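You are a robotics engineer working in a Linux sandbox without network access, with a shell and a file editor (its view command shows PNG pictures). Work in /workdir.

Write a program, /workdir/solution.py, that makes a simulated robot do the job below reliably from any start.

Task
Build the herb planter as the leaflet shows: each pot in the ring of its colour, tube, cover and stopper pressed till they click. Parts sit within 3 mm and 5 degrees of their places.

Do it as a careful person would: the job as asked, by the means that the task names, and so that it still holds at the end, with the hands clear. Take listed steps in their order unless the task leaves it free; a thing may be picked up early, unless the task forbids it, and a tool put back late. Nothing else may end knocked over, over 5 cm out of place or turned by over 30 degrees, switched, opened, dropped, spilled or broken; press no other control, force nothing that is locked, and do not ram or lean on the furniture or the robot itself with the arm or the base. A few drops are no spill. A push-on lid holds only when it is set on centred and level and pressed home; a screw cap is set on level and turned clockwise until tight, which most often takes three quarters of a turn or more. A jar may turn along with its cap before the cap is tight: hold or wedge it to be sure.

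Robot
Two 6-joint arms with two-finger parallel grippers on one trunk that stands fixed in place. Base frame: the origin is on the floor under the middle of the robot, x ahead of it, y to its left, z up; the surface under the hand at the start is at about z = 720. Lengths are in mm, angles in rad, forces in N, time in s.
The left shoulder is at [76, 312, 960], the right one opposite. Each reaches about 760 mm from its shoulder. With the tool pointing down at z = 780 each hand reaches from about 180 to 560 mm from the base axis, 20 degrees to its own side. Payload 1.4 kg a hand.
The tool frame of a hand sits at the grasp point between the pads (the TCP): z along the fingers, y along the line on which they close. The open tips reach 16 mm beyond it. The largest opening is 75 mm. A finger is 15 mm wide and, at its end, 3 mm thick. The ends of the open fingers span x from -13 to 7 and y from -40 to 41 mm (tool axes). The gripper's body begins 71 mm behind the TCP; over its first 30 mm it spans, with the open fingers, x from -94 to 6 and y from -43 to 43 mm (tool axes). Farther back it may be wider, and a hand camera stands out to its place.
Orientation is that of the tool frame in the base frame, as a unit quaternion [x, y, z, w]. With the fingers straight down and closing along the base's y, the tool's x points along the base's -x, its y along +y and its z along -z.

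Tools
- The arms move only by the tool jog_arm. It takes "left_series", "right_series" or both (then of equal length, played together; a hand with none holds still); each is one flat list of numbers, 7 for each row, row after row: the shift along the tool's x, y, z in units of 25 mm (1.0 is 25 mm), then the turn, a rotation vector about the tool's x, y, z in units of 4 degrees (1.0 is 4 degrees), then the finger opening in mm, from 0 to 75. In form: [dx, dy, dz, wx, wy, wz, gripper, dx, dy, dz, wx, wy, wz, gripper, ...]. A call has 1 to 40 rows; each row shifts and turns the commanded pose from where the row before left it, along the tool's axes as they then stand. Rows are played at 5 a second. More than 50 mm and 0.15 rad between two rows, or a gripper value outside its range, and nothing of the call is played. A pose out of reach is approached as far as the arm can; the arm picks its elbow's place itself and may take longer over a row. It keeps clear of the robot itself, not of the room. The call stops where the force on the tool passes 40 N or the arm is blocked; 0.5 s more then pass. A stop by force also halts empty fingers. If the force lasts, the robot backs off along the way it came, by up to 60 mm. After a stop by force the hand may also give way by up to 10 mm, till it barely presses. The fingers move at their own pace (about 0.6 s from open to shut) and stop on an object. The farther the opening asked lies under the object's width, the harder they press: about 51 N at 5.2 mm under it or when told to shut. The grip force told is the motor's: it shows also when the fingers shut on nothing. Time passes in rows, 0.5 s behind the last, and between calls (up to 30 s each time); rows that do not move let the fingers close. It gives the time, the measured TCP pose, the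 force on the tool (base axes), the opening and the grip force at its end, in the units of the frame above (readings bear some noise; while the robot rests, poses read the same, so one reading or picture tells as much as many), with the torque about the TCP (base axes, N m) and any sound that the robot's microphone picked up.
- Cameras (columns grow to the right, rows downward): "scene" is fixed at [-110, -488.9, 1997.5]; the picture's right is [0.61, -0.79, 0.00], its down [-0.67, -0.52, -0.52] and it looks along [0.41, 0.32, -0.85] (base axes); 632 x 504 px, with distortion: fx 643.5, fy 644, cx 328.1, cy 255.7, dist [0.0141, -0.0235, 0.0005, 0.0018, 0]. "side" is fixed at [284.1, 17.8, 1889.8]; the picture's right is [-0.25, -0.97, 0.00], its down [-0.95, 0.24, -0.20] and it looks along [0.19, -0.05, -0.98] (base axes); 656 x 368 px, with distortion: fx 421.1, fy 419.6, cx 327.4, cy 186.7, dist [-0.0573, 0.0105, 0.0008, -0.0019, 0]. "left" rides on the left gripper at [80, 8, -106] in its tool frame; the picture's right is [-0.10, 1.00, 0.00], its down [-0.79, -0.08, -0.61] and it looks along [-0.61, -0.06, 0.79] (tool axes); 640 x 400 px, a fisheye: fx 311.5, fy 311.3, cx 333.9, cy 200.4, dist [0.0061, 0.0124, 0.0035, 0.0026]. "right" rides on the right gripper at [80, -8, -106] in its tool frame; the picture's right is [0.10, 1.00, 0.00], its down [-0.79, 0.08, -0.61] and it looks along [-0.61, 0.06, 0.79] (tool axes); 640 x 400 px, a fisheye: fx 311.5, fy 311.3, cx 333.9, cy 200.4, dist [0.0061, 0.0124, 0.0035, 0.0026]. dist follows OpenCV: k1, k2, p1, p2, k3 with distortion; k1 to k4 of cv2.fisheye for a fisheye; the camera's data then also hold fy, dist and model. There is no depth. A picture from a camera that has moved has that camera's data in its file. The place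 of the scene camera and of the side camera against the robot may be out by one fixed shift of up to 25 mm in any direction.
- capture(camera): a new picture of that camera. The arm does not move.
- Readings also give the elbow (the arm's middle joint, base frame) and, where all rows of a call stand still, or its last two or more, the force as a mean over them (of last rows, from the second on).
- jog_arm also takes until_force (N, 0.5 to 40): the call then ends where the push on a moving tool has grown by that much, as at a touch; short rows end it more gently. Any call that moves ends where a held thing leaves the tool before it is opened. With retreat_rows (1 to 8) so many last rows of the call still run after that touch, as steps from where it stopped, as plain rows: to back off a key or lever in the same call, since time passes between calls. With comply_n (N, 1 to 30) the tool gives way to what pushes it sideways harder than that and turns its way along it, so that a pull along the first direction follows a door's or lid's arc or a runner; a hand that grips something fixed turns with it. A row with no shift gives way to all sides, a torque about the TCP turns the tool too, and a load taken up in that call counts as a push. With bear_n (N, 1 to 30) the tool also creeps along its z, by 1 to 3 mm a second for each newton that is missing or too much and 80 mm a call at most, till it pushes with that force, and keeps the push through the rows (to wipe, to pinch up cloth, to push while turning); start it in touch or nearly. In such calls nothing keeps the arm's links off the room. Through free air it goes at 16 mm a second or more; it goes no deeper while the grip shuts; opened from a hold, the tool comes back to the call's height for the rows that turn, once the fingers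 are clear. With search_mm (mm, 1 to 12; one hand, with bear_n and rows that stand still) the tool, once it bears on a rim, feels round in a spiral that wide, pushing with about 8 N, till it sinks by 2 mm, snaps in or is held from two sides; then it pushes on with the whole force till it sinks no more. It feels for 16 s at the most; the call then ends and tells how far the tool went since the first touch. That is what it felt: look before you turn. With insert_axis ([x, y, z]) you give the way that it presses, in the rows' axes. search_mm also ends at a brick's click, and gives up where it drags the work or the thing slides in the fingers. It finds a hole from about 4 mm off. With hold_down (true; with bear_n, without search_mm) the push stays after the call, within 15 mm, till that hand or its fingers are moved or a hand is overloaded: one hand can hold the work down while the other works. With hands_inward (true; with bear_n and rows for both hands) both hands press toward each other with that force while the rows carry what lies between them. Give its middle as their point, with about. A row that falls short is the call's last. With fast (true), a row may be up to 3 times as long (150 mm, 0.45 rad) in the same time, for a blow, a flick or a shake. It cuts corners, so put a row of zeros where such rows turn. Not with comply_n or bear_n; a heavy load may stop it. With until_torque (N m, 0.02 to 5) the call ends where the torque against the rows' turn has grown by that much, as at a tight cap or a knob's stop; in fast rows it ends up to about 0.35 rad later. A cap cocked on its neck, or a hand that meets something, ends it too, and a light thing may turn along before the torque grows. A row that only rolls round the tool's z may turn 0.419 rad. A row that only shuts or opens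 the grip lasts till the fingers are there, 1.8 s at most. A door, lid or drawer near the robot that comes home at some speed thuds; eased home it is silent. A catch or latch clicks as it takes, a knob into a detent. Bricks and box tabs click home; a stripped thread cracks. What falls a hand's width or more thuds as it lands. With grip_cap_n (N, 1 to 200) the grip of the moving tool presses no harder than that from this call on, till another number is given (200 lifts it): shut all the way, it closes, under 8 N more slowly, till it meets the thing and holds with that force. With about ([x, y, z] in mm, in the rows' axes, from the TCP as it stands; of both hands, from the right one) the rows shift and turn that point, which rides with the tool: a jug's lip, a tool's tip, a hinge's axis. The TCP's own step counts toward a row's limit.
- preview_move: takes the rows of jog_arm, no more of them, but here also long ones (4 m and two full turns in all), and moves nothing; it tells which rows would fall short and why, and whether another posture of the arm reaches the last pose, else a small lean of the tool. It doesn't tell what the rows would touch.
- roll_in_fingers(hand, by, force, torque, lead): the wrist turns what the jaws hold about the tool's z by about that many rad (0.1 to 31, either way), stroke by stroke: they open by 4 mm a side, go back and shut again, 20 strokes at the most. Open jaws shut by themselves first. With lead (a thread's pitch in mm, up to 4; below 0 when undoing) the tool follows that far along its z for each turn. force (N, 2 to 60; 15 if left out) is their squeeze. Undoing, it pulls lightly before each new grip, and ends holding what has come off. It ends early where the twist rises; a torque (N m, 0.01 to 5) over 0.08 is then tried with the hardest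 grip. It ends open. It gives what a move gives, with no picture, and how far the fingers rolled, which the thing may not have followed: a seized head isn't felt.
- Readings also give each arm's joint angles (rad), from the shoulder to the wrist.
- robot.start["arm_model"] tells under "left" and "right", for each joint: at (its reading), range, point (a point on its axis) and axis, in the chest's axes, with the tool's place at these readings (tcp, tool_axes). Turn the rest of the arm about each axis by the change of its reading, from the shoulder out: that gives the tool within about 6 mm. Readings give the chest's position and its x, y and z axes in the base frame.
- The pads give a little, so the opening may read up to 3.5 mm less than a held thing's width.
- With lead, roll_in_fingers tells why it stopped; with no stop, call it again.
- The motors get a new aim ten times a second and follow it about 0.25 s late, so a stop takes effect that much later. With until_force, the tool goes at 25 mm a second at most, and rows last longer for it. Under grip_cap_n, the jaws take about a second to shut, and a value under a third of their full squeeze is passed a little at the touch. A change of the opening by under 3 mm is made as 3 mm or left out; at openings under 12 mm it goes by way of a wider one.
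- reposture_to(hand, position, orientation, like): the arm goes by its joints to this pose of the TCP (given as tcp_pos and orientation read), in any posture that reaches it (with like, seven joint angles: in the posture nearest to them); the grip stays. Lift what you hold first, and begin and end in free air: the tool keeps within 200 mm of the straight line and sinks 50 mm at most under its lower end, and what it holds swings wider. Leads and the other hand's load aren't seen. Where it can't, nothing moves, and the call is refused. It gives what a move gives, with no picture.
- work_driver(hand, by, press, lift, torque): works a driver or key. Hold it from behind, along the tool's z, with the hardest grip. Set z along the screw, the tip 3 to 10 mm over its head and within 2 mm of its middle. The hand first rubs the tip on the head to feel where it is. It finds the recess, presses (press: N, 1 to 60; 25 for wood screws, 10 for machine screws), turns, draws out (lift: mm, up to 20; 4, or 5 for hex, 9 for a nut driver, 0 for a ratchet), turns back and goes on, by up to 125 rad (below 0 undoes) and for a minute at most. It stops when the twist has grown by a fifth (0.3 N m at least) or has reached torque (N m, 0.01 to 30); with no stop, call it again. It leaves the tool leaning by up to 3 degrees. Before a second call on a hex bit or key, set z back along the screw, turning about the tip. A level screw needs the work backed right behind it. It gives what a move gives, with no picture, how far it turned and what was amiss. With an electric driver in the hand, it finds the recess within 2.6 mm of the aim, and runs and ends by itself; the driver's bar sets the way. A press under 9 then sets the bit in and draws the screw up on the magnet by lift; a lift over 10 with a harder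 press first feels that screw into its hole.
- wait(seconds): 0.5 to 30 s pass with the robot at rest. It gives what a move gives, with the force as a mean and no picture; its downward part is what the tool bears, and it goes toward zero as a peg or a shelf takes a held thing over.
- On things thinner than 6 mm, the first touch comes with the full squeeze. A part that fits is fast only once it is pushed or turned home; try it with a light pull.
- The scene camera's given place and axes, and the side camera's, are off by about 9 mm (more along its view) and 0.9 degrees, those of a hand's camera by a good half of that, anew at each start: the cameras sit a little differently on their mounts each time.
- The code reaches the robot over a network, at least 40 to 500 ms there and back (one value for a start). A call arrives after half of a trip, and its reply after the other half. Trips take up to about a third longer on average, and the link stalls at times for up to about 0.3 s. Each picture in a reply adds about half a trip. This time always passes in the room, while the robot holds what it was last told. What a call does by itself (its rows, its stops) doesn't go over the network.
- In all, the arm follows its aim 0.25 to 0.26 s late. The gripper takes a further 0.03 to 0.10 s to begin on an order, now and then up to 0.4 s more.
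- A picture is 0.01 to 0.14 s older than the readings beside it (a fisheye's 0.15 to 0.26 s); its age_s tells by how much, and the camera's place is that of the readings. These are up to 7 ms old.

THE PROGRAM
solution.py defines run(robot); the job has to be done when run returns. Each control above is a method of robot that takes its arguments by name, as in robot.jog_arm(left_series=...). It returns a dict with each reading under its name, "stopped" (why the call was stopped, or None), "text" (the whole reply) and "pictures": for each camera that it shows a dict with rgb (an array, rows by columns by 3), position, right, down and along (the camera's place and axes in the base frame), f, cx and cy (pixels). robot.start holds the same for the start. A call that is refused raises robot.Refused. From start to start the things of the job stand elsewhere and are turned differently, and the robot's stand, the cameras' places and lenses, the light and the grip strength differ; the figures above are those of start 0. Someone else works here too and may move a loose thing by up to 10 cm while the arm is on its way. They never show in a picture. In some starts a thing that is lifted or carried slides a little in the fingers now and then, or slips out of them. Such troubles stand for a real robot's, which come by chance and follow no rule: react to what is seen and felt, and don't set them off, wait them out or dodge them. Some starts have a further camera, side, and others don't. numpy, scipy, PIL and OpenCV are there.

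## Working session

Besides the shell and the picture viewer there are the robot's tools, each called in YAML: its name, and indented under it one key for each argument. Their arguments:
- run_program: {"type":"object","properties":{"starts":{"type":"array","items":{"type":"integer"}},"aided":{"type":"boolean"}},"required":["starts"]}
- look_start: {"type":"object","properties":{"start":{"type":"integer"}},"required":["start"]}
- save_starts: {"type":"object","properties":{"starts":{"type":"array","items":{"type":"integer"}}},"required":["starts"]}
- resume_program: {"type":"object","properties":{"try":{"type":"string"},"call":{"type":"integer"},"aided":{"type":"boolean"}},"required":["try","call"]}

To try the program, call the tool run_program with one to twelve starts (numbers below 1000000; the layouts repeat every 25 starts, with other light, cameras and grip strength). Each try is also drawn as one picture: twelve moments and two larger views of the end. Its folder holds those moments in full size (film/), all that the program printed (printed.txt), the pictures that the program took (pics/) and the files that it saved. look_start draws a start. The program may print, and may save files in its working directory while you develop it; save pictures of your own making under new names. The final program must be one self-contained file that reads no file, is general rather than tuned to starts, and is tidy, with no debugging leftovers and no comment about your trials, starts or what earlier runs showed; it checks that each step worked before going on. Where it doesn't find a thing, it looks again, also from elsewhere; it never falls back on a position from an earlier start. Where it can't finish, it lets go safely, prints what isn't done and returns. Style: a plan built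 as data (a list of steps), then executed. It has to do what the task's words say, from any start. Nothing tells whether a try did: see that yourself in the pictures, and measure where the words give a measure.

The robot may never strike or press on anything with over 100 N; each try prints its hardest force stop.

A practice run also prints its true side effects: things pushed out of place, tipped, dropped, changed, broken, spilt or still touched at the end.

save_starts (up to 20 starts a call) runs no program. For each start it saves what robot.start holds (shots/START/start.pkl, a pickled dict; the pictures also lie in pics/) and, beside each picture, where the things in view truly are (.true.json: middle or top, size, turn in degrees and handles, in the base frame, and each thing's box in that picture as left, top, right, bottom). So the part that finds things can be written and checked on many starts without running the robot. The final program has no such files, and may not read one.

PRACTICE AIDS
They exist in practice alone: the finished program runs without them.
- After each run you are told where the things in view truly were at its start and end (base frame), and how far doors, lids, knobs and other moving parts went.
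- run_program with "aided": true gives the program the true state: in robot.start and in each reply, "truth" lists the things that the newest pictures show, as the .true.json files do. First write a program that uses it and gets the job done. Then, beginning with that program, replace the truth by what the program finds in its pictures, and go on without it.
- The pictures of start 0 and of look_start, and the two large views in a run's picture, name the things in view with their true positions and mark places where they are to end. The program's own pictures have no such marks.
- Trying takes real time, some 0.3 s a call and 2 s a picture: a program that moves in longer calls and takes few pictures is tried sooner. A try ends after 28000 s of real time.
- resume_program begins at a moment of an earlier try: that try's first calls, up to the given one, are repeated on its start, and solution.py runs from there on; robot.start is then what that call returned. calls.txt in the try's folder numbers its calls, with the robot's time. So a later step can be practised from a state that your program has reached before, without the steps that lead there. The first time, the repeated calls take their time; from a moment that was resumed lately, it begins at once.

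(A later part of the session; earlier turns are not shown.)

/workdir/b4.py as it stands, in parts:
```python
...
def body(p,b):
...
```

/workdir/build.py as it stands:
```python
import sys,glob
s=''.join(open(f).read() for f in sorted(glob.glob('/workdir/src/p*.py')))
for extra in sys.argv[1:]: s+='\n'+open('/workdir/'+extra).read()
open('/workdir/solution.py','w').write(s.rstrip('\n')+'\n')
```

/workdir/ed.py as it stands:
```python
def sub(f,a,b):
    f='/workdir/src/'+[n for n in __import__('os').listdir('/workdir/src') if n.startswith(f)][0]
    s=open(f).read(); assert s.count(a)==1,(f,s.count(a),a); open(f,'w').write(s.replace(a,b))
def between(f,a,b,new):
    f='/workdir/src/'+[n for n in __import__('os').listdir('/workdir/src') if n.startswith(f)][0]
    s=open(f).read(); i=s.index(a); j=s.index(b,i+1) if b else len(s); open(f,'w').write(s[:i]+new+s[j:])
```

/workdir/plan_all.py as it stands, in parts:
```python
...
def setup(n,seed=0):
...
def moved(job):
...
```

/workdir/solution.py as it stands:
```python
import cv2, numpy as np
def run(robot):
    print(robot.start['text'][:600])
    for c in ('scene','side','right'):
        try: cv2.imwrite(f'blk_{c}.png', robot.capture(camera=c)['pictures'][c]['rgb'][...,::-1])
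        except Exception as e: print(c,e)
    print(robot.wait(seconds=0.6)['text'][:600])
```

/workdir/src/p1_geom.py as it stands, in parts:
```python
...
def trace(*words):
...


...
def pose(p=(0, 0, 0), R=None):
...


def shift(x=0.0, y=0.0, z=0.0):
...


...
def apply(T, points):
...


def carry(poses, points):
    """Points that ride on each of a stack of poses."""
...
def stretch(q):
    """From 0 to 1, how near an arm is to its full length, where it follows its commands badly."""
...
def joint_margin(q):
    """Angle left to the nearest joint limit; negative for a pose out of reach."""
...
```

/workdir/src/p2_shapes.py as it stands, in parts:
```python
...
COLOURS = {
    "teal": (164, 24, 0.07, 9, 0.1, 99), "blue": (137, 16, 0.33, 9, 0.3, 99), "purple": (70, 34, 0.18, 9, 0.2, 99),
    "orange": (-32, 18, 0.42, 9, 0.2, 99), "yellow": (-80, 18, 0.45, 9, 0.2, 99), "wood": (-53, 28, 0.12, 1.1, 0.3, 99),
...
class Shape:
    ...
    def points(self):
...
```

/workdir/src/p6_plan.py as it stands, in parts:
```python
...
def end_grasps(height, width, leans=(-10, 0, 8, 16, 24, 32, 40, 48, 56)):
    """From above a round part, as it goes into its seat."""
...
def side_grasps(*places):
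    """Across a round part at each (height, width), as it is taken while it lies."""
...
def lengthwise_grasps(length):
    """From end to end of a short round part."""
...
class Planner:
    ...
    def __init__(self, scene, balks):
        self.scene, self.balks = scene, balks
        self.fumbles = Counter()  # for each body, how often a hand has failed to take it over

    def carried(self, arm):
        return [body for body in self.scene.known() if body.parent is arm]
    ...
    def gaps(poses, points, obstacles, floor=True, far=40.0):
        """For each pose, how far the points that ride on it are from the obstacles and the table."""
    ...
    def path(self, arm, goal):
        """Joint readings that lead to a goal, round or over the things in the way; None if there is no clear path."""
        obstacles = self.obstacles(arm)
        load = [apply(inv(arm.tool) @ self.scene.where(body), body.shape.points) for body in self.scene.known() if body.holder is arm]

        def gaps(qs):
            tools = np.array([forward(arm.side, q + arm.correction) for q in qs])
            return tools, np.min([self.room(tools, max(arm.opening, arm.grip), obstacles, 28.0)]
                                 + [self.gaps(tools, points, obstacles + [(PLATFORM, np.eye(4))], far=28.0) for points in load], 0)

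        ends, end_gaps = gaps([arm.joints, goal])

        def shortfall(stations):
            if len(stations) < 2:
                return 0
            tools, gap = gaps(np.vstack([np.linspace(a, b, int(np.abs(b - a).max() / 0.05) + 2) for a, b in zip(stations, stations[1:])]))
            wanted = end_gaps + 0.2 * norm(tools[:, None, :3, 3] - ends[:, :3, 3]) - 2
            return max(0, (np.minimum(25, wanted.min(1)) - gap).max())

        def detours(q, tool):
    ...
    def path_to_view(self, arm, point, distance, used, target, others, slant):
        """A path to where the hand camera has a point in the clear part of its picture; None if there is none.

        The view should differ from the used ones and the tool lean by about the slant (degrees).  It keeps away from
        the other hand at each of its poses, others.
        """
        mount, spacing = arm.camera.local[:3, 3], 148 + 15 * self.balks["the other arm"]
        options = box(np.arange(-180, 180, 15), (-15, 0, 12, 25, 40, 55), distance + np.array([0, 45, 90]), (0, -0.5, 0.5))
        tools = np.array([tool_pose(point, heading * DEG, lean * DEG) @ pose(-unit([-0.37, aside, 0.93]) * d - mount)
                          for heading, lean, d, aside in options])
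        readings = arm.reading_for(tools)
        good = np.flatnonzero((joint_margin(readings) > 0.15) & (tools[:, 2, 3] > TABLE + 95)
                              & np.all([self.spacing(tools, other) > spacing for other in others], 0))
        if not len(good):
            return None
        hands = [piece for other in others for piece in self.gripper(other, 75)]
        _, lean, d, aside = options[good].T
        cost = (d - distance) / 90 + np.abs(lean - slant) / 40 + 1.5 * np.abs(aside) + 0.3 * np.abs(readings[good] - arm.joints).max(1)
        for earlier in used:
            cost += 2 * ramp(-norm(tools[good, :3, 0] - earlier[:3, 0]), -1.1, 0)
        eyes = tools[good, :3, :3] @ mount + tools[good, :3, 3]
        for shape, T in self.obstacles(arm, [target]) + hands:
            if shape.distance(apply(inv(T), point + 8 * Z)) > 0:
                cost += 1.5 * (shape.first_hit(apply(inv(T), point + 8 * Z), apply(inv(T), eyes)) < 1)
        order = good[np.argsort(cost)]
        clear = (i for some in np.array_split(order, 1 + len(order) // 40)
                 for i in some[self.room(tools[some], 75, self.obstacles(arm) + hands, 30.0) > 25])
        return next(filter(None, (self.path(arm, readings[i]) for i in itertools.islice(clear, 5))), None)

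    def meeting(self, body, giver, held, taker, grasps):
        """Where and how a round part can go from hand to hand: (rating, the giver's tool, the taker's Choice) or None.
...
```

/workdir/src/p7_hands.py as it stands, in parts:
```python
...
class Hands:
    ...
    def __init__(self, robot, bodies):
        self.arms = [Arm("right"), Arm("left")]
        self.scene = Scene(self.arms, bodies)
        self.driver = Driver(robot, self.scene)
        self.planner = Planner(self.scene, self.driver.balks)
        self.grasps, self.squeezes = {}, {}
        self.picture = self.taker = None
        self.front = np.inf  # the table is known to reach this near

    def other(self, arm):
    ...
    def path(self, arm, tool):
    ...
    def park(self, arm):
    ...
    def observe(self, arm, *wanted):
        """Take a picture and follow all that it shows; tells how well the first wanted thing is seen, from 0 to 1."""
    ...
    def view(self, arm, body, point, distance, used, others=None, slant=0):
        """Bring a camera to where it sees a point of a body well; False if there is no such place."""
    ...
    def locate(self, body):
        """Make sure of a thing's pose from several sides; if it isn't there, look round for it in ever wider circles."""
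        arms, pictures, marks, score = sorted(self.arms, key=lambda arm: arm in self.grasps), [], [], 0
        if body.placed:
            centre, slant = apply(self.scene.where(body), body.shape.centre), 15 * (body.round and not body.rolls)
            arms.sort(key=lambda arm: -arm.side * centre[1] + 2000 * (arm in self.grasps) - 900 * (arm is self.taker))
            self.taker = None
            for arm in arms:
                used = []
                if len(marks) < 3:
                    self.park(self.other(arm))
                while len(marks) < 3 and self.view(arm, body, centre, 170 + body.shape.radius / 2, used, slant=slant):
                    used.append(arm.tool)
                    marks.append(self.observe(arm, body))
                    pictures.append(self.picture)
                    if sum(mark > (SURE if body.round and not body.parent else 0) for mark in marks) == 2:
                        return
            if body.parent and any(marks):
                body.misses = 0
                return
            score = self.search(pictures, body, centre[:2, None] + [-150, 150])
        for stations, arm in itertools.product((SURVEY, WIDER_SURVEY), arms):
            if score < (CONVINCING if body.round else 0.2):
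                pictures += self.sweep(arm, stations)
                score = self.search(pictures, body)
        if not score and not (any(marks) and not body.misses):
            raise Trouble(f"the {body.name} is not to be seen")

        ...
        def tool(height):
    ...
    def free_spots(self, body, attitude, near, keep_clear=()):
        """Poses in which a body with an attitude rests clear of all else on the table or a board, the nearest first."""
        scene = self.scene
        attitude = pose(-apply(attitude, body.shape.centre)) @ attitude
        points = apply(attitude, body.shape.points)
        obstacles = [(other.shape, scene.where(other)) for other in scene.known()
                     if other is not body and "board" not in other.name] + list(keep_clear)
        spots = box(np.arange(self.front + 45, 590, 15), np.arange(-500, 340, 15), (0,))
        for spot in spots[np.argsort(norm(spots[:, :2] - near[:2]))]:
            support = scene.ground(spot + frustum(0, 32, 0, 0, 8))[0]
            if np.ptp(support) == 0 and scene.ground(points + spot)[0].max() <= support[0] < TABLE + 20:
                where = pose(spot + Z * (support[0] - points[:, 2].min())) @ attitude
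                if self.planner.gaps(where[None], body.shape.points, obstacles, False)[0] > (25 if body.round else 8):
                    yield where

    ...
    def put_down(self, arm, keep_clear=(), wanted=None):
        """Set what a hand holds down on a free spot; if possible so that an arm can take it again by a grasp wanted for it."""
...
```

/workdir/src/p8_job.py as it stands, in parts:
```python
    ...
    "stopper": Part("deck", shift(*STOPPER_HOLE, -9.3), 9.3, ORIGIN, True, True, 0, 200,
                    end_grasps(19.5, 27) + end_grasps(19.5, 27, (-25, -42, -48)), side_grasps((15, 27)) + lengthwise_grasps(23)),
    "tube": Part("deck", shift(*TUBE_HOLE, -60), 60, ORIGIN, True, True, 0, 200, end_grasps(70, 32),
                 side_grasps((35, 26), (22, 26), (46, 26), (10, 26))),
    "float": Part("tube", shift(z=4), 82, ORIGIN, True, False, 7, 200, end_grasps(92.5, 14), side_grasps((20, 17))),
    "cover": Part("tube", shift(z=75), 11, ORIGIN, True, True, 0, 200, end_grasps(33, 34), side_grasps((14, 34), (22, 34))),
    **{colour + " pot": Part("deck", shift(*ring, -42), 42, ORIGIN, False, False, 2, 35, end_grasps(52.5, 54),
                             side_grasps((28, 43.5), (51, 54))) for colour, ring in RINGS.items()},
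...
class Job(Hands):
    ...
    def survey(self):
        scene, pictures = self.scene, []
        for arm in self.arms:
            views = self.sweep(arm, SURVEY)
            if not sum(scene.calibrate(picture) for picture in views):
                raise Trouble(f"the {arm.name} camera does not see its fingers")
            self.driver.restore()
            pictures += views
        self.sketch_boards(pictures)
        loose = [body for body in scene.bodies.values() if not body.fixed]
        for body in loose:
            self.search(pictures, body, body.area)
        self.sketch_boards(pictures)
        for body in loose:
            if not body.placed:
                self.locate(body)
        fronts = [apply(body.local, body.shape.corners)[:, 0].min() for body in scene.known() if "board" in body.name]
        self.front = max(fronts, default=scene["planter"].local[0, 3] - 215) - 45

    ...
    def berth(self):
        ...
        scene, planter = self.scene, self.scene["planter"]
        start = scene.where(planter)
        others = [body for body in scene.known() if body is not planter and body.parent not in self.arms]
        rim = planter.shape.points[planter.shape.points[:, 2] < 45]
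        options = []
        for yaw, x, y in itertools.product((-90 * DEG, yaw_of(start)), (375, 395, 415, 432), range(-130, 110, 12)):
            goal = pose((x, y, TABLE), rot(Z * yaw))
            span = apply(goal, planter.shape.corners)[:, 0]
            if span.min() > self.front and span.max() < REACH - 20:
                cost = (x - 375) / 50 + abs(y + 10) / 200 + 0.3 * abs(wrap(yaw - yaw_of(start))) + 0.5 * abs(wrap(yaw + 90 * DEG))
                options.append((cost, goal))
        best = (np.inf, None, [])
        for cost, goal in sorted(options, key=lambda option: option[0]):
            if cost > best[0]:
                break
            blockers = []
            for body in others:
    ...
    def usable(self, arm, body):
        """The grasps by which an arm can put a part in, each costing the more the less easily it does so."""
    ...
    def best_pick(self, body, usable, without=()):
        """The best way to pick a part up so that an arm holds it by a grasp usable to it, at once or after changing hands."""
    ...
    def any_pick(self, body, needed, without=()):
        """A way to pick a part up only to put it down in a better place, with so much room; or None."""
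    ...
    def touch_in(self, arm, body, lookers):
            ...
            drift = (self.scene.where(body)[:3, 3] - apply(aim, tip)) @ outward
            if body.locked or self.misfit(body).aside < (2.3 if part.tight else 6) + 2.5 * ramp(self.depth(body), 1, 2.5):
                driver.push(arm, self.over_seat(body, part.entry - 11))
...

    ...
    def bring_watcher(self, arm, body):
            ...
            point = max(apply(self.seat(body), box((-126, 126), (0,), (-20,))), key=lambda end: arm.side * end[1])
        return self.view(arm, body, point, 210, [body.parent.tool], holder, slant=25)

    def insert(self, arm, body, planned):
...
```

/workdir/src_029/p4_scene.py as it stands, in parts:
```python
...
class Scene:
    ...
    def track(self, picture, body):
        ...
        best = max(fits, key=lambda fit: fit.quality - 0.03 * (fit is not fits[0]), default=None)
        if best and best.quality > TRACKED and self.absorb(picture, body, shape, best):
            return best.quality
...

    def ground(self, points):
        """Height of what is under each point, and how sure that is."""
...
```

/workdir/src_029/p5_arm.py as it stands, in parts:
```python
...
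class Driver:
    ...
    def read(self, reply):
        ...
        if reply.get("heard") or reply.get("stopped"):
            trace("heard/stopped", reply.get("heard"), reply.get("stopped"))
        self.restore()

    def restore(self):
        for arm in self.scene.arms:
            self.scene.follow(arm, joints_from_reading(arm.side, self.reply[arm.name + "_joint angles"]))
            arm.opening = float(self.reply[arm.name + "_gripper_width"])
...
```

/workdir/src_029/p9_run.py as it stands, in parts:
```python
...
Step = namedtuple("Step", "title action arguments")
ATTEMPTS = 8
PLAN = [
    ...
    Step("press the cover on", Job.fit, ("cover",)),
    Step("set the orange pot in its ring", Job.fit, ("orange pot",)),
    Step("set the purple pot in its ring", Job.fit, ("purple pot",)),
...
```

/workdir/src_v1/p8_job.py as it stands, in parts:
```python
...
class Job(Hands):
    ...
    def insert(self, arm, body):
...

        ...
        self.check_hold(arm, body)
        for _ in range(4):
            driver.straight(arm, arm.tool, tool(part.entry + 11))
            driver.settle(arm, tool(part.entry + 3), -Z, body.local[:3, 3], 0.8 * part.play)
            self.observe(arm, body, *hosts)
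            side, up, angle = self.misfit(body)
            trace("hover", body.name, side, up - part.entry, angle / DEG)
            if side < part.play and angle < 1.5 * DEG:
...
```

```bash
cd /workdir && export OMP_NUM_THREADS=1 && cp -r src src_030 && python - <<'EOF'
from ed import *
# command tracking after a stop that comes while waiting
sub('p5','''            trace("heard/stopped", reply.get("heard"), reply.get("stopped"))
        self.restore()
''','''            trace("heard/stopped", reply.get("heard"), reply.get("stopped"))
        self.restore()
        for arm in self.scene.arms:
            if arm.name + " hand" in (reply.get("stopped") or ""):
                arm.command = arm.joints
''')
# stopper colour and tracking limit
sub('p2','"blue": (137, 16, 0.33, 9, 0.3, 99)','"blue": (133, 20, 0.33, 9, 0.3, 99)')
sub('p4','if best and best.quality > TRACKED and self.absorb','if best and best.quality > TRACKED - 0.1 * shape.stubby and self.absorb')
# views: no stretched arm
sub('p6','''        good = np.flatnonzero((joint_margin(readings) > 0.15) & (tools[:, 2, 3] > TABLE + 95)
''','''        good = np.flatnonzero((joint_margin(readings) > 0.15) & (stretch(readings) < 0.55) & (tools[:, 2, 3] > TABLE + 95)
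''')
sub('p6','''        for earlier in used:
''','''        cost += stretch(readings[good])
        for earlier in used:
''')
# loads stay over the table
sub('p6','''        self.fumbles = Counter()  # for each body, how often a hand has failed to take it over
''','''        self.fumbles = Counter()  # for each body, how often a hand has failed to take it over
        self.front = np.inf  # the table is known to reach this near
''')
sub('p6','''        ends, end_gaps = gaps([arm.joints, goal])
''','''        def nearest(tools):
            return min([self.front + 60] + [carry(tools, points.mean(0)[None])[..., 0].min() for points in load]) if load else 0

        ends, end_gaps = gaps([arm.joints, goal])
''')
sub('p6','''            return max(0, (np.minimum(25, wanted.min(1)) - gap).max())
''','''            return max(0, (np.minimum(25, wanted.min(1)) - gap).max(), min(12, 0.4 * (nearest(ends) - nearest(tools) - 5)))
''')
sub('p6','''        """Joint readings that lead to a goal, round or over the things in the way; None if there is no clear path."""
''','''        """Joint readings that lead to a goal, round or over the things in the way; None if there is no clear path.

        What the hand carries is kept away from the table's edge where that can be done.
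        """
''')
sub('p7','''        self.front = np.inf  # the table is known to reach this near
''','')
sub('p7','np.arange(self.front + 45, 590, 15)','np.arange(self.planner.front + 45, 590, 15)')
sub('p8','self.front = max(fronts','self.planner.front = max(fronts')
sub('p8','span.min() > self.front and','span.min() > self.planner.front and')
# empty ring is not a pot
sub('p7','''                    marks.append(self.observe(arm, body))
                    pictures.append(self.picture)
''','''                    mark = self.observe(arm, body)
                    marks.append(mark * (mark > FOUND or not (body.round and body.parent)))
                    pictures.append(self.picture)
''')
# let go earlier
sub('p8','shift(z=4), 82, ORIGIN, True, False, 7, 200','shift(z=4), 82, ORIGIN, True, False, 52, 200')
sub('p8','42, ORIGIN, False, False, 2, 35,','42, ORIGIN, False, False, 20, 35,')
sub('p8','(2.3 if part.tight else 6) + 2.5 * ramp','2.3 + 0.6 * attempt * (not part.tight) + 2.5 * ramp')
# upside-down stopper
sub('p8','''end_grasps(19.5, 27, (-25, -42, -48)), side_grasps((15, 27)) + lengthwise_grasps(23)),''','''end_grasps(19.5, 27, (-25, -42, -48)),
                    side_grasps((15, 27)) + lengthwise_grasps(23) + side_grasps((12, 27))[4:6] + end_grasps(12, 27, (-135, -150))),''')
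# the watcher backs away and tries from elsewhere
sub('p8','''        return self.view(arm, body, point, 210, [body.parent.tool], holder, slant=25)
''','''        for _ in range(4):
            with suppress(Trouble):
                return self.view(arm, body, point, 210, [body.parent.tool], holder, slant=25)
            self.park(arm)
        return False
''')
sub('p9','''    Step("set the orange pot''','''    Step("check that the deck is still down", Job.check_deck, ()),
    Step("set the orange pot''')
sub('p9','ATTEMPTS = 8','ATTEMPTS = 10')
EOF
grep -n "\.front" src/* | cut -c1-140; cat pd.py; cat plan_all.py | head -60
```

```text
src/p6_plan.py:87:        self.front = np.inf  # the table is known to reach this near
src/p6_plan.py:154:            return min([self.front + 60] + [carry(tools, points.mean(0)[None])[..., 0].min() for points in load]) if load
src/p7_hands.py:271:        spots = box(np.arange(self.planner.front + 45, 590, 15), np.arange(-500, 340, 15), (0,))
src/p8_job.py:75:        self.planner.front = max(fronts, default=scene["planter"].local[0, 3] - 215) - 45
src/p8_job.py:106:            if span.min() > self.planner.front and span.max() < REACH - 20:
# pd.py LAYOUT NAME: where put_down lays a part held by each side grasp, and whether it can then be picked usefully
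from plan_all import *
n=int(sys.argv[1]); name=sys.argv[2]
job=setup(n); moved(job); sc=job.scene
for step in [s for s in PLAN if s.arguments]:
    if step.arguments[0]==name: break
    b=sc[step.arguments[0]]; sc.put(b,sc[PARTS[b.name].host],PARTS[b.name].seat,0)
sc['deck'].top=798
b=sc[name]; part=PARTS[name]
job.park=lambda arm:None
for arm in job.arms:
    for i,g in list(enumerate(part.other_grasps))[::int(sys.argv[3])]:
        sc.put(b,arm,inv(g.tool),0); job.grasps[arm]=g; res=[]
        job.set_down=lambda a,body,where:res.append(where)
        t0=time.time()
        try: job.put_down(arm,wanted={a:job.usable(a,b) for a in job.arms})
        except Trouble as e: print(arm.name,i,e); del job.grasps[arm]; continue
        del job.grasps[arm]; sc.put(b,None,res[0],0)
        c=job.best_pick(b,{a:job.usable(a,b) for a in job.arms})
        print(arm.name,i,res[0][:3,2],res[0][:3,3],c and (c.arm.name,round(c.rating,1)),'%ds'%(time.time()-t0),flush=True)
# offline check of the planning on layouts, from the true places (lying parts get a random direction); seed>0 also displaces things
from lib import *
import sys,time
class Fake:
    Refused=Exception
    def __init__(s,n): s.start=pickle.load(open(f'/workdir/shots/{n%25}/start.pkl','rb'))
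def setup(n,seed=0):
    rng=np.random.default_rng(seed*100+n); job=Job(Fake(n)); sc=job.scene; T=truth0(n)
    T.setdefault('herb pot board',dict(centre=[470,260,725],yaw=-90,tilt=0,foot_top_z=[720,730]))
    for arm in job.arms: arm.joints=arm.reading_for(station(arm,*HOME)); arm.grip=arm.opening=75
    for name in ['pot board','parts board','cups','planter','deck','float','tube','cover','orange pot','purple pot','yellow pot','stopper']:
        b=sc[name]
        if name=='cups': sc.put(b,sc['parts board'],np.eye(4),0); continue
        t=T[TRUE[name]]; best=(-99,None)
        for k in range(60):
            c=np.array(t['centre']); z0=t['foot_top_z'][0]
            if seed and name not in('float','deck','planter') and not b.fixed: c=c+rng.uniform(0,70)*rot(Z*rng.uniform(0,7))@X
            if b.round and 60<t['tilt']<120:
                a=(t['yaw']-90)*DEG if name=='tube' and t['tilt']==88 and not seed else rng.uniform(0,6.28)
                R=turn(Z,a)@b.shape.rests[-1][0]
            else: R=turn(Z,t['yaw']*DEG)@b.shape.rests[0][0]
            m=apply(R,b.shape.centre); W=pose((c[0]-m[0],c[1]-m[1],TABLE if b.floor else sc.ground(c[None])[0][0]))@R
            g=job.planner.gaps(W[None],b.shape.points,[(o.shape,sc.where(o)) for o in sc.known() if 'board' not in o.name],False)[0]
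            if g>best[0]: best=(g,W)
            if g>(5 if seed else -1) or not b.round or name=='float': break
        sc.put(b,None,best[1],0)
    job.front=max(apply(b.local,b.shape.corners)[:,0].min() for b in sc.known() if 'board' in b.name)-45
    return job
def moved(job):
    sc=job.scene; pl=sc['planter']; notes=[]
    for _ in range(5):
        start=pl.local; goal,bl=job.berth(); bl=[b for b in bl if b.name!='deck']
        if not bl: break
        b=bl[0]; st=sc.where(b); ok=False; picks=job.picks(b)[:12]
        for where in itertools.islice(job.free_spots(b,st,apply(st,b.shape.centre),[(pl.shape,T) for T in between(start,goal,16)]),60):
            if any(job.place_choices(c.arm,b,where,45,[c.grasp]) for c in picks): b.local=where; ok=True; break
        notes.append('aside %s %s'%(b.name,ok or 'NONE'))
        if not ok: break
    pl.local=goal; notes.append('%d,%d'%tuple(goal[:2,3]))
    return notes
if __name__=='__main__':
  seed=int(sys.argv[1])
  for n in map(int,sys.argv[2:]):
    job=setup(n,seed); sc=job.scene; t0=time.time(); out=moved(job)
    for step in [s for s in PLAN if s.arguments]:
        name=step.arguments[0]; b=sc[name]
        lying=[o for o in sc.known() if o.round and not o.parent and abs(o.local[2,2])<.5]
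        us={a:job.usable(a,b) for a in job.arms}; c=job.best_pick(b,us); how=''
        if c is None: c=job.best_pick(b,us,lying); how='!'
        if c is None: c=job.any_pick(b,1); how='PUT'
        if c is None or how or c.rating<-1:
            m=apply(b.local,b.shape.centre)
            out.append('%s:%s@%d,%d'%(name[:4],'NONE' if c is None else '%s%s%.1f'%(c.arm.name[0],how,c.rating),*m[:2]))
        sc.put(b,sc[PARTS[name].host],PARTS[name].seat,0)
        if name=='deck': b.top=798
    print(n,*out,'%ds'%(time.time()-t0),flush=True)
```

```bash
cd /workdir && export OMP_NUM_THREADS=1 && sed -i 's/job.front=/job.planner.front=/' plan_all.py && cat > ud.py <<'EOF'
# upside-down stopper: can it be picked, put down and re-picked?
from plan_all import *
n=int(sys.argv[1]); job=setup(n); moved(job); sc=job.scene
d=sc['deck']; sc.put(d,sc['planter'],PARTS['deck'].seat,0); d.top=798
b=sc['stopper']; job.park=lambda arm:None
for x,y in eval(sys.argv[2]):
    t0=time.time(); sc.put(b,None,pose((x,y,sc.ground(np.array([[x,y,0.]]))[0][0]))@b.shape.rests[1][0],0); out=[]
    for _ in range(3):
        us={a:job.usable(a,b) for a in job.arms}; c=job.best_pick(b,us)
        if c: out.append('direct %s %.1f'%(c.arm.name,c.rating)); break
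        c=job.any_pick(b,1) or job.any_pick(b,-3)
        if not c: out.append('NONE'); break
        sc.put(b,c.arm,inv(c.grasp.tool),0); job.grasps[c.arm]=c.grasp; res=[]
        job.set_down=lambda a,body,where:res.append(where)
        try: job.put_down(c.arm,wanted=us)
        except Trouble as e: out.append(str(e)); del job.grasps[c.arm]; break
        del job.grasps[c.arm]; sc.put(b,None,res[0],0); out.append('%s lean %d -> z %.1f at %d,%d'%(c.arm.name,np.degrees(np.arccos(-c.grasp.tool[2,2])),res[0][2,2],*res[0][:2,3]))
    print(x,y,*out,'%ds'%(time.time()-t0),flush=True)
EOF
python ud.py 2 "[(660,152),(600,100),(450,220),(330,300)]" & python ud.py 0 "[(420,240),(560,30),(520,330),(400,-250)]"; wait
```

```text
660 152 direct left -4.2 1s
600 100 direct left -4.4 1s
420 240 direct left -3.9 2s
450 220 direct left -4.2 1s
560 30 direct right -4.2 2s
330 300 direct left -4.4 1s
520 330 NONE 3s
400 -250 direct right -4.2 1s
```

```bash
cd /workdir && export OMP_NUM_THREADS=1 && cat > ud2.py <<'EOF'
from plan_all import *
job=setup(0); moved(job); sc=job.scene
d=sc['deck']; sc.put(d,sc['planter'],PARTS['deck'].seat,0); d.top=798
b=sc['stopper']; us={a:job.usable(a,b) for a in job.arms}
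G=PARTS['stopper'].other_grasps+end_grasps(3,20,(180,165,195))
for i,g in enumerate(G):
  if i<12: continue
  for f in (0,1,2):
    job.planner.fumbles[b]=f
    m=job.planner.meeting(b,job.arms[1],g,job.arms[0],us[job.arms[0]])
    print(i,f,apply(g.tool,PAD).round(1),g.tool[:3,2].round(2),m and (round(m[0],2),m[2].grasp.tool[:3,2].round(2),m[1][:3,3]))
EOF
python ud2.py
```

```text
12 0 [ 0.   0.  11.5] [ 0. -1.  0.] None
12 1 [ 0.   0.  11.5] [ 0. -1.  0.] None
12 2 [ 0.   0.  11.5] [ 0. -1.  0.] None
13 0 [ 0.  0. 12.] [0.81 0.   0.59] None
13 1 [ 0.  0. 12.] [0.81 0.   0.59] None
13 2 [ 0.  0. 12.] [0.81 0.   0.59] None
14 0 [ 0.  0. 12.] [0.67 0.   0.74] None
14 1 [ 0.  0. 12.] [0.67 0.   0.74] None
14 2 [ 0.  0. 12.] [0.67 0.   0.74] None
15 0 [ 0.  0. 12.] [-0.71  0.    0.71] (np.float64(2.59), array([ 0.14,  0.  , -0.99]), array([490., 160., 910.]))
15 1 [ 0.  0. 12.] [-0.71  0.    0.71] (np.float64(2.59), array([ 0.14,  0.  , -0.99]), array([490., 160., 910.]))
15 2 [ 0.  0. 12.] [-0.71  0.    0.71] (np.float64(2.59), array([ 0.14,  0.  , -0.99]), array([490., 160., 910.]))
16 0 [ 0.  0. 12.] [-0.5   0.    0.87] (np.float64(2.34), array([ 0.14,  0.  , -0.99]), array([420., 160., 910.]))
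16 1 [ 0.  0. 12.] [-0.5   0.    0.87] (np.float64(2.34), array([ 0.14,  0.  , -0.99]), array([420., 160., 910.]))
16 2 [ 0.  0. 12.] [-0.5   0.    0.87] (np.float64(2.34), array([ 0.14,  0.  , -0.99]), array([420., 160., 910.]))
17 0 [0. 0. 3.] [0. 0. 1.] (np.float64(2.08), array([ 0.41,  0.  , -0.91]), array([ 350., -110.,  910.]))
17 1 [0. 0. 3.] [0. 0. 1.] (np.float64(2.08), array([ 0.41,  0.  , -0.91]), array([ 350., -110.,  910.]))
17 2 [0. 0. 3.] [0. 0. 1.] (np.float64(2.08), array([ 0.41,  0.  , -0.91]), array([ 350., -110.,  910.]))
18 0 [0. 0. 3.] [0.26 0.   0.97] (np.float64(2.15), array([ 0.41,  0.  , -0.91]), array([ 350., -110.,  910.]))
18 1 [0. 0. 3.] [0.26 0.   0.97] (np.float64(2.15), array([ 0.41,  0.  , -0.91]), array([ 350., -110.,  910.]))
18 2 [0. 0. 3.] [0.26 0.   0.97] (np.float64(2.15), array([ 0.41,  0.  , -0.91]), array([ 350., -110.,  910.]))
19 0 [0. 0. 3.] [-0.26  0.    0.97] (np.float64(1.66), array([ 0.14,  0.  , -0.99]), array([490.,  70., 970.]))
19 1 [0. 0. 3.] [-0.26  0.    0.97] (np.float64(1.66), array([ 0.14,  0.  , -0.99]), array([490.,  70., 970.]))
19 2 [0. 0. 3.] [-0.26  0.    0.97] (np.float64(1.66), array([ 0.14,  0.  , -0.99]), array([490.,  70., 970.]))
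```

```bash
cd /workdir && cat t_job.py sm.py st.py && python build.py rec.py t_job.py && python -c "import ast;ast.parse(open('solution.py').read())"
```

```text
_run=run
def run(robot):
    import time
    t=time.time()
    try: _run(Rec(robot))
    finally: trace('real time',round(time.time()-t),'cpu',round(time.process_time()))
# sm.py RUN... : one-line-per-step summary
import sys,re,glob
for run in [r for a in sys.argv[1:] for r in sorted(glob.glob('/workdir/runs/'+a+('*' if '_' not in a else '')))]:
    out=[];cur=[];p=0;lv=0
    for l in open(run+'/trace.txt'):
        m=re.match(r'\[(\d+)\] (\S+) ?(.*)',l)
        if not m:
            if 'Error' in l: cur.append('EXC '+l.strip()[:80])
            continue
        n,k,r=m.groups()
        if k=='peck': p+=1
        elif k=='level': lv+=1
        elif k=='fetch': cur.append('f'+re.search(r'(left|right)',r)[1][0])
        elif k=='meeting': cur.append('H')
        elif k=='press': cur.append('P'+r.split()[1])
        elif k=='lookers' and r=='1' and len(out)<7: cur.append('noW')
        elif k=='heard/stopped' and not r.startswith('snap None') and "['snap'] None" not in r: cur.append('<%s %s>'%(n,'left tool' if 'left the tool' in r else r[:50]))
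        elif k=='TROUBLE': cur.append('!%s:%s'%(n,r[r.rindex('the '):][4:34].strip() if 'the ' in r else r))
        elif k=='DONE':
            w=r.split(); name={'find':'find','draw':'draw','lay':'deck','take':'end','check':'chk'}.get(w[0],w[2] if len(w)>2 else r)
            out.append('%s@%s %s%s'%(name,n,' '.join(cur),' p%d'%(p+lv) if p+lv else '')); cur=[];p=lv=0
        elif k=='real': out.append(' '.join(cur)+r)
    print(run.split('/')[-1],' | '.join(o.strip() for o in out))
# st.py RUN... : why calls were stopped
import pickle,sys,glob,re
for run in [r for a in sys.argv[1:] for r in sorted(glob.glob('/workdir/runs/'+a+('*' if '_' not in a else '')))]:
    f=open(run+'/calls.pkl','rb'); i=-1
    try:
        while True:
            k,a,r=pickle.load(f); i+=1; t=r.get('text','')
            m=re.search(r'(left|right) hand out of reach.*?\((.*?)\)',t)
            if k!='start' and (m or r.get('stopped')):
                h='left' if 'left_series' in a else 'right'
                print(run[-11:],i,h,len(a.get(h+'_series',[]))//7,r.get('stopped') or '',m[2] if m else '',[round(x) for x in r[h+'_tcp_pos']],r[h+'_joint angles'])
    except EOFError: pass
```

run_program:
  starts: [27,5,13,52,30,38,33,44]
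  aided: true

```text
start 27: the program ran to its end; ended at 1426 s after 919 calls; force stops 0; side effects: none; picture: runs/036_start27/film.png
truly, at the start (base frame, mm): teal planter middle [544.0, -7.0, 755.0], turned -90.0 degrees; planter deck middle [372.0, -290.0, 751.0], turned -90.0 degrees; basil pot middle [536.0, 255.0, 778.0], turned 154.0 degrees; purple basil pot middle [307.0, 180.0, 777.0], turned -100.0 degrees; oregano pot middle [353.0, 371.0, 776.0], turned -174.0 degrees; level float middle [532.0, -299.0, 779.0], turned -90.0 degrees; gauge tube middle [530.0, -368.0, 745.0], turned 119.0 degrees; gauge cover middle [480.0, -250.0, 747.0], turned -107.0 degrees; filler stopper middle [619.0, 156.0, 733.0], turned -28.0 degrees; planter parts board middle [452.0, -290.0, 734.0], turned -90.0 degrees; herb pot board middle [439.0, 286.0, 725.0], turned -91.0 degrees
truly, at the end (base frame, mm): teal planter middle [397.0, -11.0, 755.0], turned -90.0 degrees; planter deck middle [397.0, -11.0, 803.0], turned -90.0 degrees; basil pot middle [380.0, 37.0, 800.0], turned -176.0 degrees; purple basil pot middle [381.0, -31.0, 799.0], turned -111.0 degrees; oregano pot middle [381.0, -97.0, 798.0], turned 110.0 degrees; level float middle [419.0, 88.0, 790.0], turned -124.0 degrees; gauge tube middle [419.0, 89.0, 780.0], turned 32.0 degrees; gauge cover middle [419.0, 89.0, 838.0], turned 33.0 degrees; filler stopper middle [369.0, 89.0, 800.0], turned 33.0 degrees; herb pot board middle [439.0, 286.0, 725.0], turned -91.0 degrees; planter parts board middle [452.0, -290.0, 734.0], turned -90.0 degrees; red towel middle [499.0, 552.0, 742.0], its own corners [[456.0, 447.0, 746.0], [588.0, 487.0, 723.0], [509.0, 514.0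, 780.0], [400.0, 659.0, 723.0]], 19% lying open
press the tube in: the tube is not before the fingers
press the tube in: the tube is not before the fingers
The planter is built.

start 5: the program ran to its end; ended at 1140 s after 771 calls; force stops 0; side effects: none; picture: runs/036_start5/film.png
truly, at the start (base frame, mm): teal planter middle [546.0, -6.0, 755.0], turned -84.0 degrees; planter deck middle [368.0, -274.0, 751.0], turned -93.0 degrees; basil pot middle [568.0, 169.0, 778.0], turned 94.0 degrees; purple basil pot middle [309.0, 219.0, 777.0], turned 119.0 degrees; oregano pot middle [347.0, 360.0, 776.0], turned -122.0 degrees; level float middle [516.0, -329.0, 779.0], turned -89.0 degrees; gauge tube middle [616.0, -408.0, 740.0], turned -87.0 degrees; gauge cover middle [509.0, -402.0, 747.0], turned -55.0 degrees; filler stopper middle [539.0, 369.0, 741.0], turned -150.0 degrees; herb pot board middle [455.0, 290.0, 725.0], turned -90.0 degrees; planter parts board middle [436.0, -321.0, 734.0], turned -89.0 degrees; red towel middle [499.0, 552.0, 742.0], its own corners [[456.0, 447.0, 746.0], [588.0, 487.0, 723.0], [509.0, 514.0, 780.0], [400.0, 659.0, 723.0]], 19% lying open
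truly, at the end (base frame, mm): teal planter middle [388.0, 14.0, 755.0], turned -89.0 degrees; planter deck middle [389.0, 14.0, 803.0], turned -89.0 degrees; basil pot middle [372.0, 61.0, 800.0], turned -11.0 degrees; purple basil pot middle [374.0, -6.0, 799.0], turned -10.0 degrees; oregano pot middle [374.0, -73.0, 798.0], turned 119.0 degrees; level float middle [410.0, 114.0, 790.0], turned -57.0 degrees; gauge tube middle [409.0, 114.0, 780.0], turned -148.0 degrees; gauge cover middle [409.0, 114.0, 838.0], turned 113.0 degrees; filler stopper middle [359.0, 113.0, 800.0], turned -147.0 degrees; planter parts board middle [436.0, -321.0, 734.0], turned -89.0 degrees; herb pot board middle [455.0, 290.0, 725.0], turned -90.0 degrees; red towel middle [499.0, 552.0, 742.0], its own corners [[456.0, 447.0, 746.0], [588.0, 487.0, 723.0], [509.0, 514.0, 780.0], [400.0, 659.0, 723.0]], 19% lying open
The planter is built.

start 13: the program ran to its end; ended at 1499 s after 942 calls; force stops 0; side effects: none; picture: runs/036_start13/film.png
truly, at the start (base frame, mm): teal planter middle [515.0, 0.0, 755.0], turned -90.0 degrees; planter deck middle [270.0, -291.0, 751.0], turned 76.0 degrees; basil pot middle [415.0, 156.0, 778.0], turned 180.0 degrees; purple basil pot middle [650.0, 233.0, 746.0], turned -80.0 degrees; oregano pot middle [307.0, 220.0, 776.0], turned 180.0 degrees; level float middle [468.0, -311.0, 779.0], turned -96.0 degrees; gauge tube middle [513.0, -183.0, 744.0], turned 62.0 degrees; gauge cover middle [484.0, -363.0, 747.0], turned -164.0 degrees; filler stopper middle [338.0, 319.0, 741.0], turned 51.0 degrees; herb pot board middle [413.0, 281.0, 725.0], turned -88.0 degrees; planter parts board middle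 [390.0, -292.0, 734.0], turned -96.0 degrees; red towel middle [449.0, 552.0, 742.0], its own corners [[406.0, 447.0, 746.0], [538.0, 487.0, 723.0], [459.0, 514.0, 780.0], [350.0, 660.0, 723.0]], 19% lying open
truly, at the end (base frame, mm): teal planter middle [431.0, -13.0, 755.0], turned -89.0 degrees; planter deck middle [432.0, -13.0, 803.0], turned -89.0 degrees; basil pot middle [415.0, 35.0, 800.0], turned 13.0 degrees; purple basil pot middle [416.0, -33.0, 799.0], turned 35.0 degrees; oregano pot middle [418.0, -100.0, 798.0], turned 61.0 degrees; level float middle [453.0, 88.0, 790.0], turned -26.0 degrees; gauge tube middle [452.0, 87.0, 780.0], turned -178.0 degrees; gauge cover middle [452.0, 87.0, 838.0], turned -103.0 degrees; filler stopper middle [402.0, 86.0, 800.0], turned 56.0 degrees; herb pot board middle [413.0, 281.0, 725.0], turned -88.0 degrees; planter parts board middle [390.0, -292.0, 734.0], turned -96.0 degrees; red towel middle [449.0, 552.0, 742.0], its own corners [[406.0, 447.0, 746.0], [538.0, 487.0, 723.0], [459.0, 514.0, 780.0], [350.0, 660.0, 723.0]], 19% lying open
draw the planter near: the planter is not before the fingers
The planter is built.

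start 52: the program ran to its end; ended at 1227 s after 827 calls; force stops 0; side effects: none; picture: runs/036_start52/film.png
truly, at the start (base frame, mm): teal planter middle [544.0, -7.0, 755.0], turned -90.0 degrees; planter deck middle [372.0, -290.0, 751.0], turned -90.0 degrees; basil pot middle [536.0, 255.0, 778.0], turned 154.0 degrees; purple basil pot middle [307.0, 180.0, 777.0], turned -100.0 degrees; oregano pot middle [353.0, 371.0, 776.0], turned -174.0 degrees; level float middle [532.0, -299.0, 779.0], turned -90.0 degrees; gauge tube middle [530.0, -368.0, 745.0], turned 119.0 degrees; gauge cover middle [480.0, -250.0, 747.0], turned -107.0 degrees; filler stopper middle [619.0, 156.0, 733.0], turned -28.0 degrees; herb pot board middle [439.0, 286.0, 725.0], turned -91.0 degrees; planter parts board middle [452.0, -290.0, 734.0], turned -90.0 degrees
truly, at the end (base frame, mm): teal planter middle [397.0, -8.0, 755.0], turned -88.0 degrees; planter deck middle [398.0, -9.0, 803.0], turned -88.0 degrees; basil pot middle [380.0, 39.0, 800.0], turned -175.0 degrees; purple basil pot middle [382.0, -28.0, 799.0], turned -159.0 degrees; oregano pot middle [384.0, -96.0, 798.0], turned 113.0 degrees; level float middle [417.0, 92.0, 790.0], turned 3.0 degrees; gauge tube middle [417.0, 91.0, 780.0], turned 136.0 degrees; gauge cover middle [417.0, 91.0, 838.0], turned 49.0 degrees; filler stopper middle [367.0, 90.0, 800.0], turned -114.0 degrees; herb pot board middle [439.0, 286.0, 725.0], turned -91.0 degrees; planter parts board middle [452.0, -290.0, 734.0], turned -90.0 degrees; red towel middle [499.0, 552.0, 742.0], its own corners [[456.0, 447.0, 746.0], [588.0, 487.0, 723.0], [509.0, 514.0, 780.0], [400.0, 659.0, 723.0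]], 19% lying open
press the stopper in: the stopper does not come to sit
press the cover on: the cover is not before the fingers
The planter is built.

start 30: the program ran to its end; ended at 2119 s after 1582 calls; force stops 0; side effects: none; picture: runs/036_start30/film.png
truly, at the start (base frame, mm): teal planter middle [546.0, -6.0, 755.0], turned -84.0 degrees; planter deck middle [368.0, -274.0, 751.0], turned -93.0 degrees; basil pot middle [568.0, 169.0, 778.0], turned 94.0 degrees; purple basil pot middle [309.0, 219.0, 777.0], turned 119.0 degrees; oregano pot middle [347.0, 360.0, 776.0], turned -122.0 degrees; level float middle [516.0, -329.0, 779.0], turned -89.0 degrees; gauge tube middle [616.0, -408.0, 740.0], turned -87.0 degrees; gauge cover middle [509.0, -402.0, 747.0], turned -55.0 degrees; filler stopper middle [539.0, 369.0, 741.0], turned -150.0 degrees; herb pot board middle [455.0, 290.0, 725.0], turned -90.0 degrees; planter parts board middle [436.0, -321.0, 734.0], turned -89.0 degrees; red towel middle [499.0, 552.0, 742.0], its own corners [[456.0, 447.0, 746.0], [588.0, 487.0, 723.0], [509.0, 514.0, 780.0], [400.0, 659.0, 723.0]], 19% lying open
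truly, at the end (base frame, mm): teal planter middle [397.0, 5.0, 755.0], turned -89.0 degrees; planter deck middle [397.0, 5.0, 803.0], turned -89.0 degrees; basil pot middle [381.0, 52.0, 800.0], turned -24.0 degrees; purple basil pot middle [382.0, -14.0, 799.0], turned 149.0 degrees; oregano pot middle [383.0, -82.0, 798.0], turned 169.0 degrees; level float middle [419.0, 105.0, 790.0], turned -84.0 degrees; gauge tube middle [418.0, 105.0, 780.0], turned 21.0 degrees; gauge cover middle [418.0, 105.0, 838.0], turned 59.0 degrees; filler stopper middle [368.0, 104.0, 800.0], turned -132.0 degrees; planter parts board middle [436.0, -321.0, 734.0], turned -89.0 degrees; herb pot board middle [455.0, 290.0, 725.0], turned -90.0 degrees; red towel middle [499.0, 552.0, 742.0], its own corners [[456.0, 447.0, 746.0], [588.0, 487.0, 723.0], [509.0, 514.0, 780.0], [400.0, 659.0, 723.0]], 19% lying open
lay the deck into the planter: the deck does not go in
lay the deck into the planter: the deck does not go in
lay the deck into the planter: the deck does not go in
lay the deck into the planter: the deck does not go in
lay the deck into the planter: the deck does not go in
lay the deck into the planter: the deck does not go in
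press the stopper in: the stopper is not before the fingers
The planter is built.

start 38: the program ran to its end; ended at 1342 s after 854 calls; force stops 0; side effects: none; picture: runs/036_start38/film.png
truly, at the start (base frame, mm): teal planter middle [515.0, 0.0, 755.0], turned -90.0 degrees; planter deck middle [270.0, -291.0, 751.0], turned 76.0 degrees; basil pot middle [415.0, 156.0, 778.0], turned 180.0 degrees; purple basil pot middle [650.0, 233.0, 746.0], turned -80.0 degrees; oregano pot middle [307.0, 220.0, 776.0], turned 180.0 degrees; level float middle [468.0, -311.0, 779.0], turned -96.0 degrees; gauge tube middle [513.0, -183.0, 744.0], turned 62.0 degrees; gauge cover middle [484.0, -362.0, 747.0], turned -164.0 degrees; filler stopper middle [338.0, 319.0, 741.0], turned 51.0 degrees; herb pot board middle [413.0, 281.0, 725.0], turned -88.0 degrees; planter parts board middle [390.0, -292.0, 734.0], turned -96.0 degrees
truly, at the end (base frame, mm): teal planter middle [378.0, -10.0, 755.0], turned -91.0 degrees; planter deck middle [379.0, -9.0, 803.0], turned -91.0 degrees; basil pot middle [364.0, 39.0, 800.0], turned 16.0 degrees; purple basil pot middle [363.0, -28.0, 799.0], turned 3.0 degrees; oregano pot middle [362.0, -95.0, 798.0], turned 106.0 degrees; level float middle [403.0, 90.0, 790.0], turned -19.0 degrees; gauge tube middle [403.0, 91.0, 780.0], turned 74.0 degrees; gauge cover middle [403.0, 91.0, 838.0], turned -87.0 degrees; filler stopper middle [353.0, 91.0, 800.0], turned -21.0 degrees; herb pot board middle [413.0, 281.0, 725.0], turned -88.0 degrees; planter parts board middle [390.0, -292.0, 734.0], turned -96.0 degrees; red towel middle [449.0, 552.0, 742.0], its own corners [[406.0, 447.0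, 746.0], [537.0, 487.0, 723.0], [459.0, 514.0, 780.0], [350.0, 660.0, 723.0]], 19% lying open
The planter is built.

start 33: the program ran to its end; ended at 1435 s after 957 calls; force stops 0; side effects: none; picture: runs/036_start33/film.png
truly, at the start (base frame, mm): teal planter middle [565.0, 0.0, 755.0], turned -90.0 degrees; planter deck middle [321.0, -317.0, 751.0], turned -79.0 degrees; basil pot middle [531.0, 178.0, 778.0], turned 119.0 degrees; purple basil pot middle [426.0, 164.0, 777.0], turned 95.0 degrees; oregano pot middle [347.0, 106.0, 747.0], turned 9.0 degrees; level float middle [525.0, -295.0, 779.0], turned -84.0 degrees; gauge tube middle [509.0, -379.0, 745.0], turned 144.0 degrees; gauge cover middle [440.0, -289.0, 747.0], turned -38.0 degrees; filler stopper middle [367.0, 220.0, 741.0], turned 117.0 degrees; red towel middle [499.0, 552.0, 742.0], its own corners [[456.0, 447.0, 746.0], [588.0, 487.0, 723.0], [509.0, 514.0, 780.0], [400.0, 659.0, 723.0]], 19% lying open; herb pot board middle [431.0, 289.0, 725.0], turned -91.0 degrees; planter parts board middle [444.0, -293.0, 734.0], turned -84.0 degrees
truly, at the end (base frame, mm): teal planter middle [380.0, -15.0, 755.0], turned -92.0 degrees; planter deck middle [380.0, -15.0, 803.0], turned -92.0 degrees; basil pot middle [366.0, 34.0, 800.0], turned 133.0 degrees; purple basil pot middle [364.0, -34.0, 799.0], turned 58.0 degrees; oregano pot middle [362.0, -100.0, 798.0], turned 26.0 degrees; level float middle [406.0, 85.0, 790.0], turned -127.0 degrees; gauge tube middle [405.0, 85.0, 780.0], turned 91.0 degrees; gauge cover middle [405.0, 85.0, 838.0], turned 148.0 degrees; filler stopper middle [355.0, 86.0, 800.0], turned -81.0 degrees; herb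 pot board middle [431.0, 289.0, 725.0], turned -91.0 degrees; planter parts board middle [444.0, -293.0, 734.0], turned -84.0 degrees; red towel middle [499.0, 552.0, 742.0], its own corners [[456.0, 447.0, 746.0], [588.0, 487.0, 723.0], [509.0, 514.0, 780.0], [400.0, 659.0, 723.0]], 19% lying open
draw the planter near: the left arm was stopped on its way
press the cover on: the right arm was stopped on its way
press the cover on: the right arm was stopped on its way
The planter is built.

start 44: the program ran to its end; ended at 1076 s after 788 calls; force stops 0; side effects: none; picture: runs/036_start44/film.png
truly, at the start (base frame, mm): teal planter middle [538.0, -57.0, 755.0], turned -92.0 degrees; planter deck middle [381.0, -407.0, 751.0], turned 99.0 degrees; basil pot middle [585.0, 331.0, 778.0], turned -7.0 degrees; purple basil pot middle [444.0, 184.0, 777.0], turned -86.0 degrees; oregano pot middle [558.0, 226.0, 776.0], turned -167.0 degrees; level float middle [518.0, -351.0, 779.0], turned -88.0 degrees; gauge tube middle [504.0, -444.0, 744.0], turned 179.0 degrees; gauge cover middle [579.0, -240.0, 747.0], turned -76.0 degrees; filler stopper middle [380.0, 352.0, 741.0], turned 117.0 degrees; herb pot board middle [453.0, 241.0, 725.0], turned -90.0 degrees; planter parts board middle [437.0, -344.0, 734.0], turned -88.0 degrees; red towel middle [499.0, 502.0, 742.0], its own corners [[456.0, 397.0, 746.0], [588.0, 437.0, 723.0], [509.0, 464.0, 780.0], [400.0, 610.0, 723.0]], 19% lying open
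truly, at the end (base frame, mm): teal planter middle [380.0, -44.0, 755.0], turned -91.0 degrees; planter deck middle [379.0, -44.0, 803.0], turned -92.0 degrees; basil pot middle [364.0, 5.0, 800.0], turned -100.0 degrees; purple basil pot middle [362.0, -62.0, 799.0], turned -148.0 degrees; oregano pot middle [361.0, -129.0, 798.0], turned 147.0 degrees; level float middle [404.0, 55.0, 790.0], turned -72.0 degrees; gauge tube middle [404.0, 56.0, 780.0], turned 104.0 degrees; gauge cover middle [404.0, 56.0, 838.0], turned -117.0 degrees; filler stopper middle [354.0, 57.0, 800.0], turned 43.0 degrees; planter parts board middle [437.0, -344.0, 734.0], turned -88.0 degrees; red towel middle [499.0, 502.0, 742.0], its own corners [[456.0, 397.0, 746.0], [588.0, 437.0, 723.0], [509.0, 464.0, 780.0], [400.0, 610.0, 723.0]], 19% lying open; herb pot board middle [453.0, 241.0, 725.0], turned -90.0 degrees
The planter is built.
```

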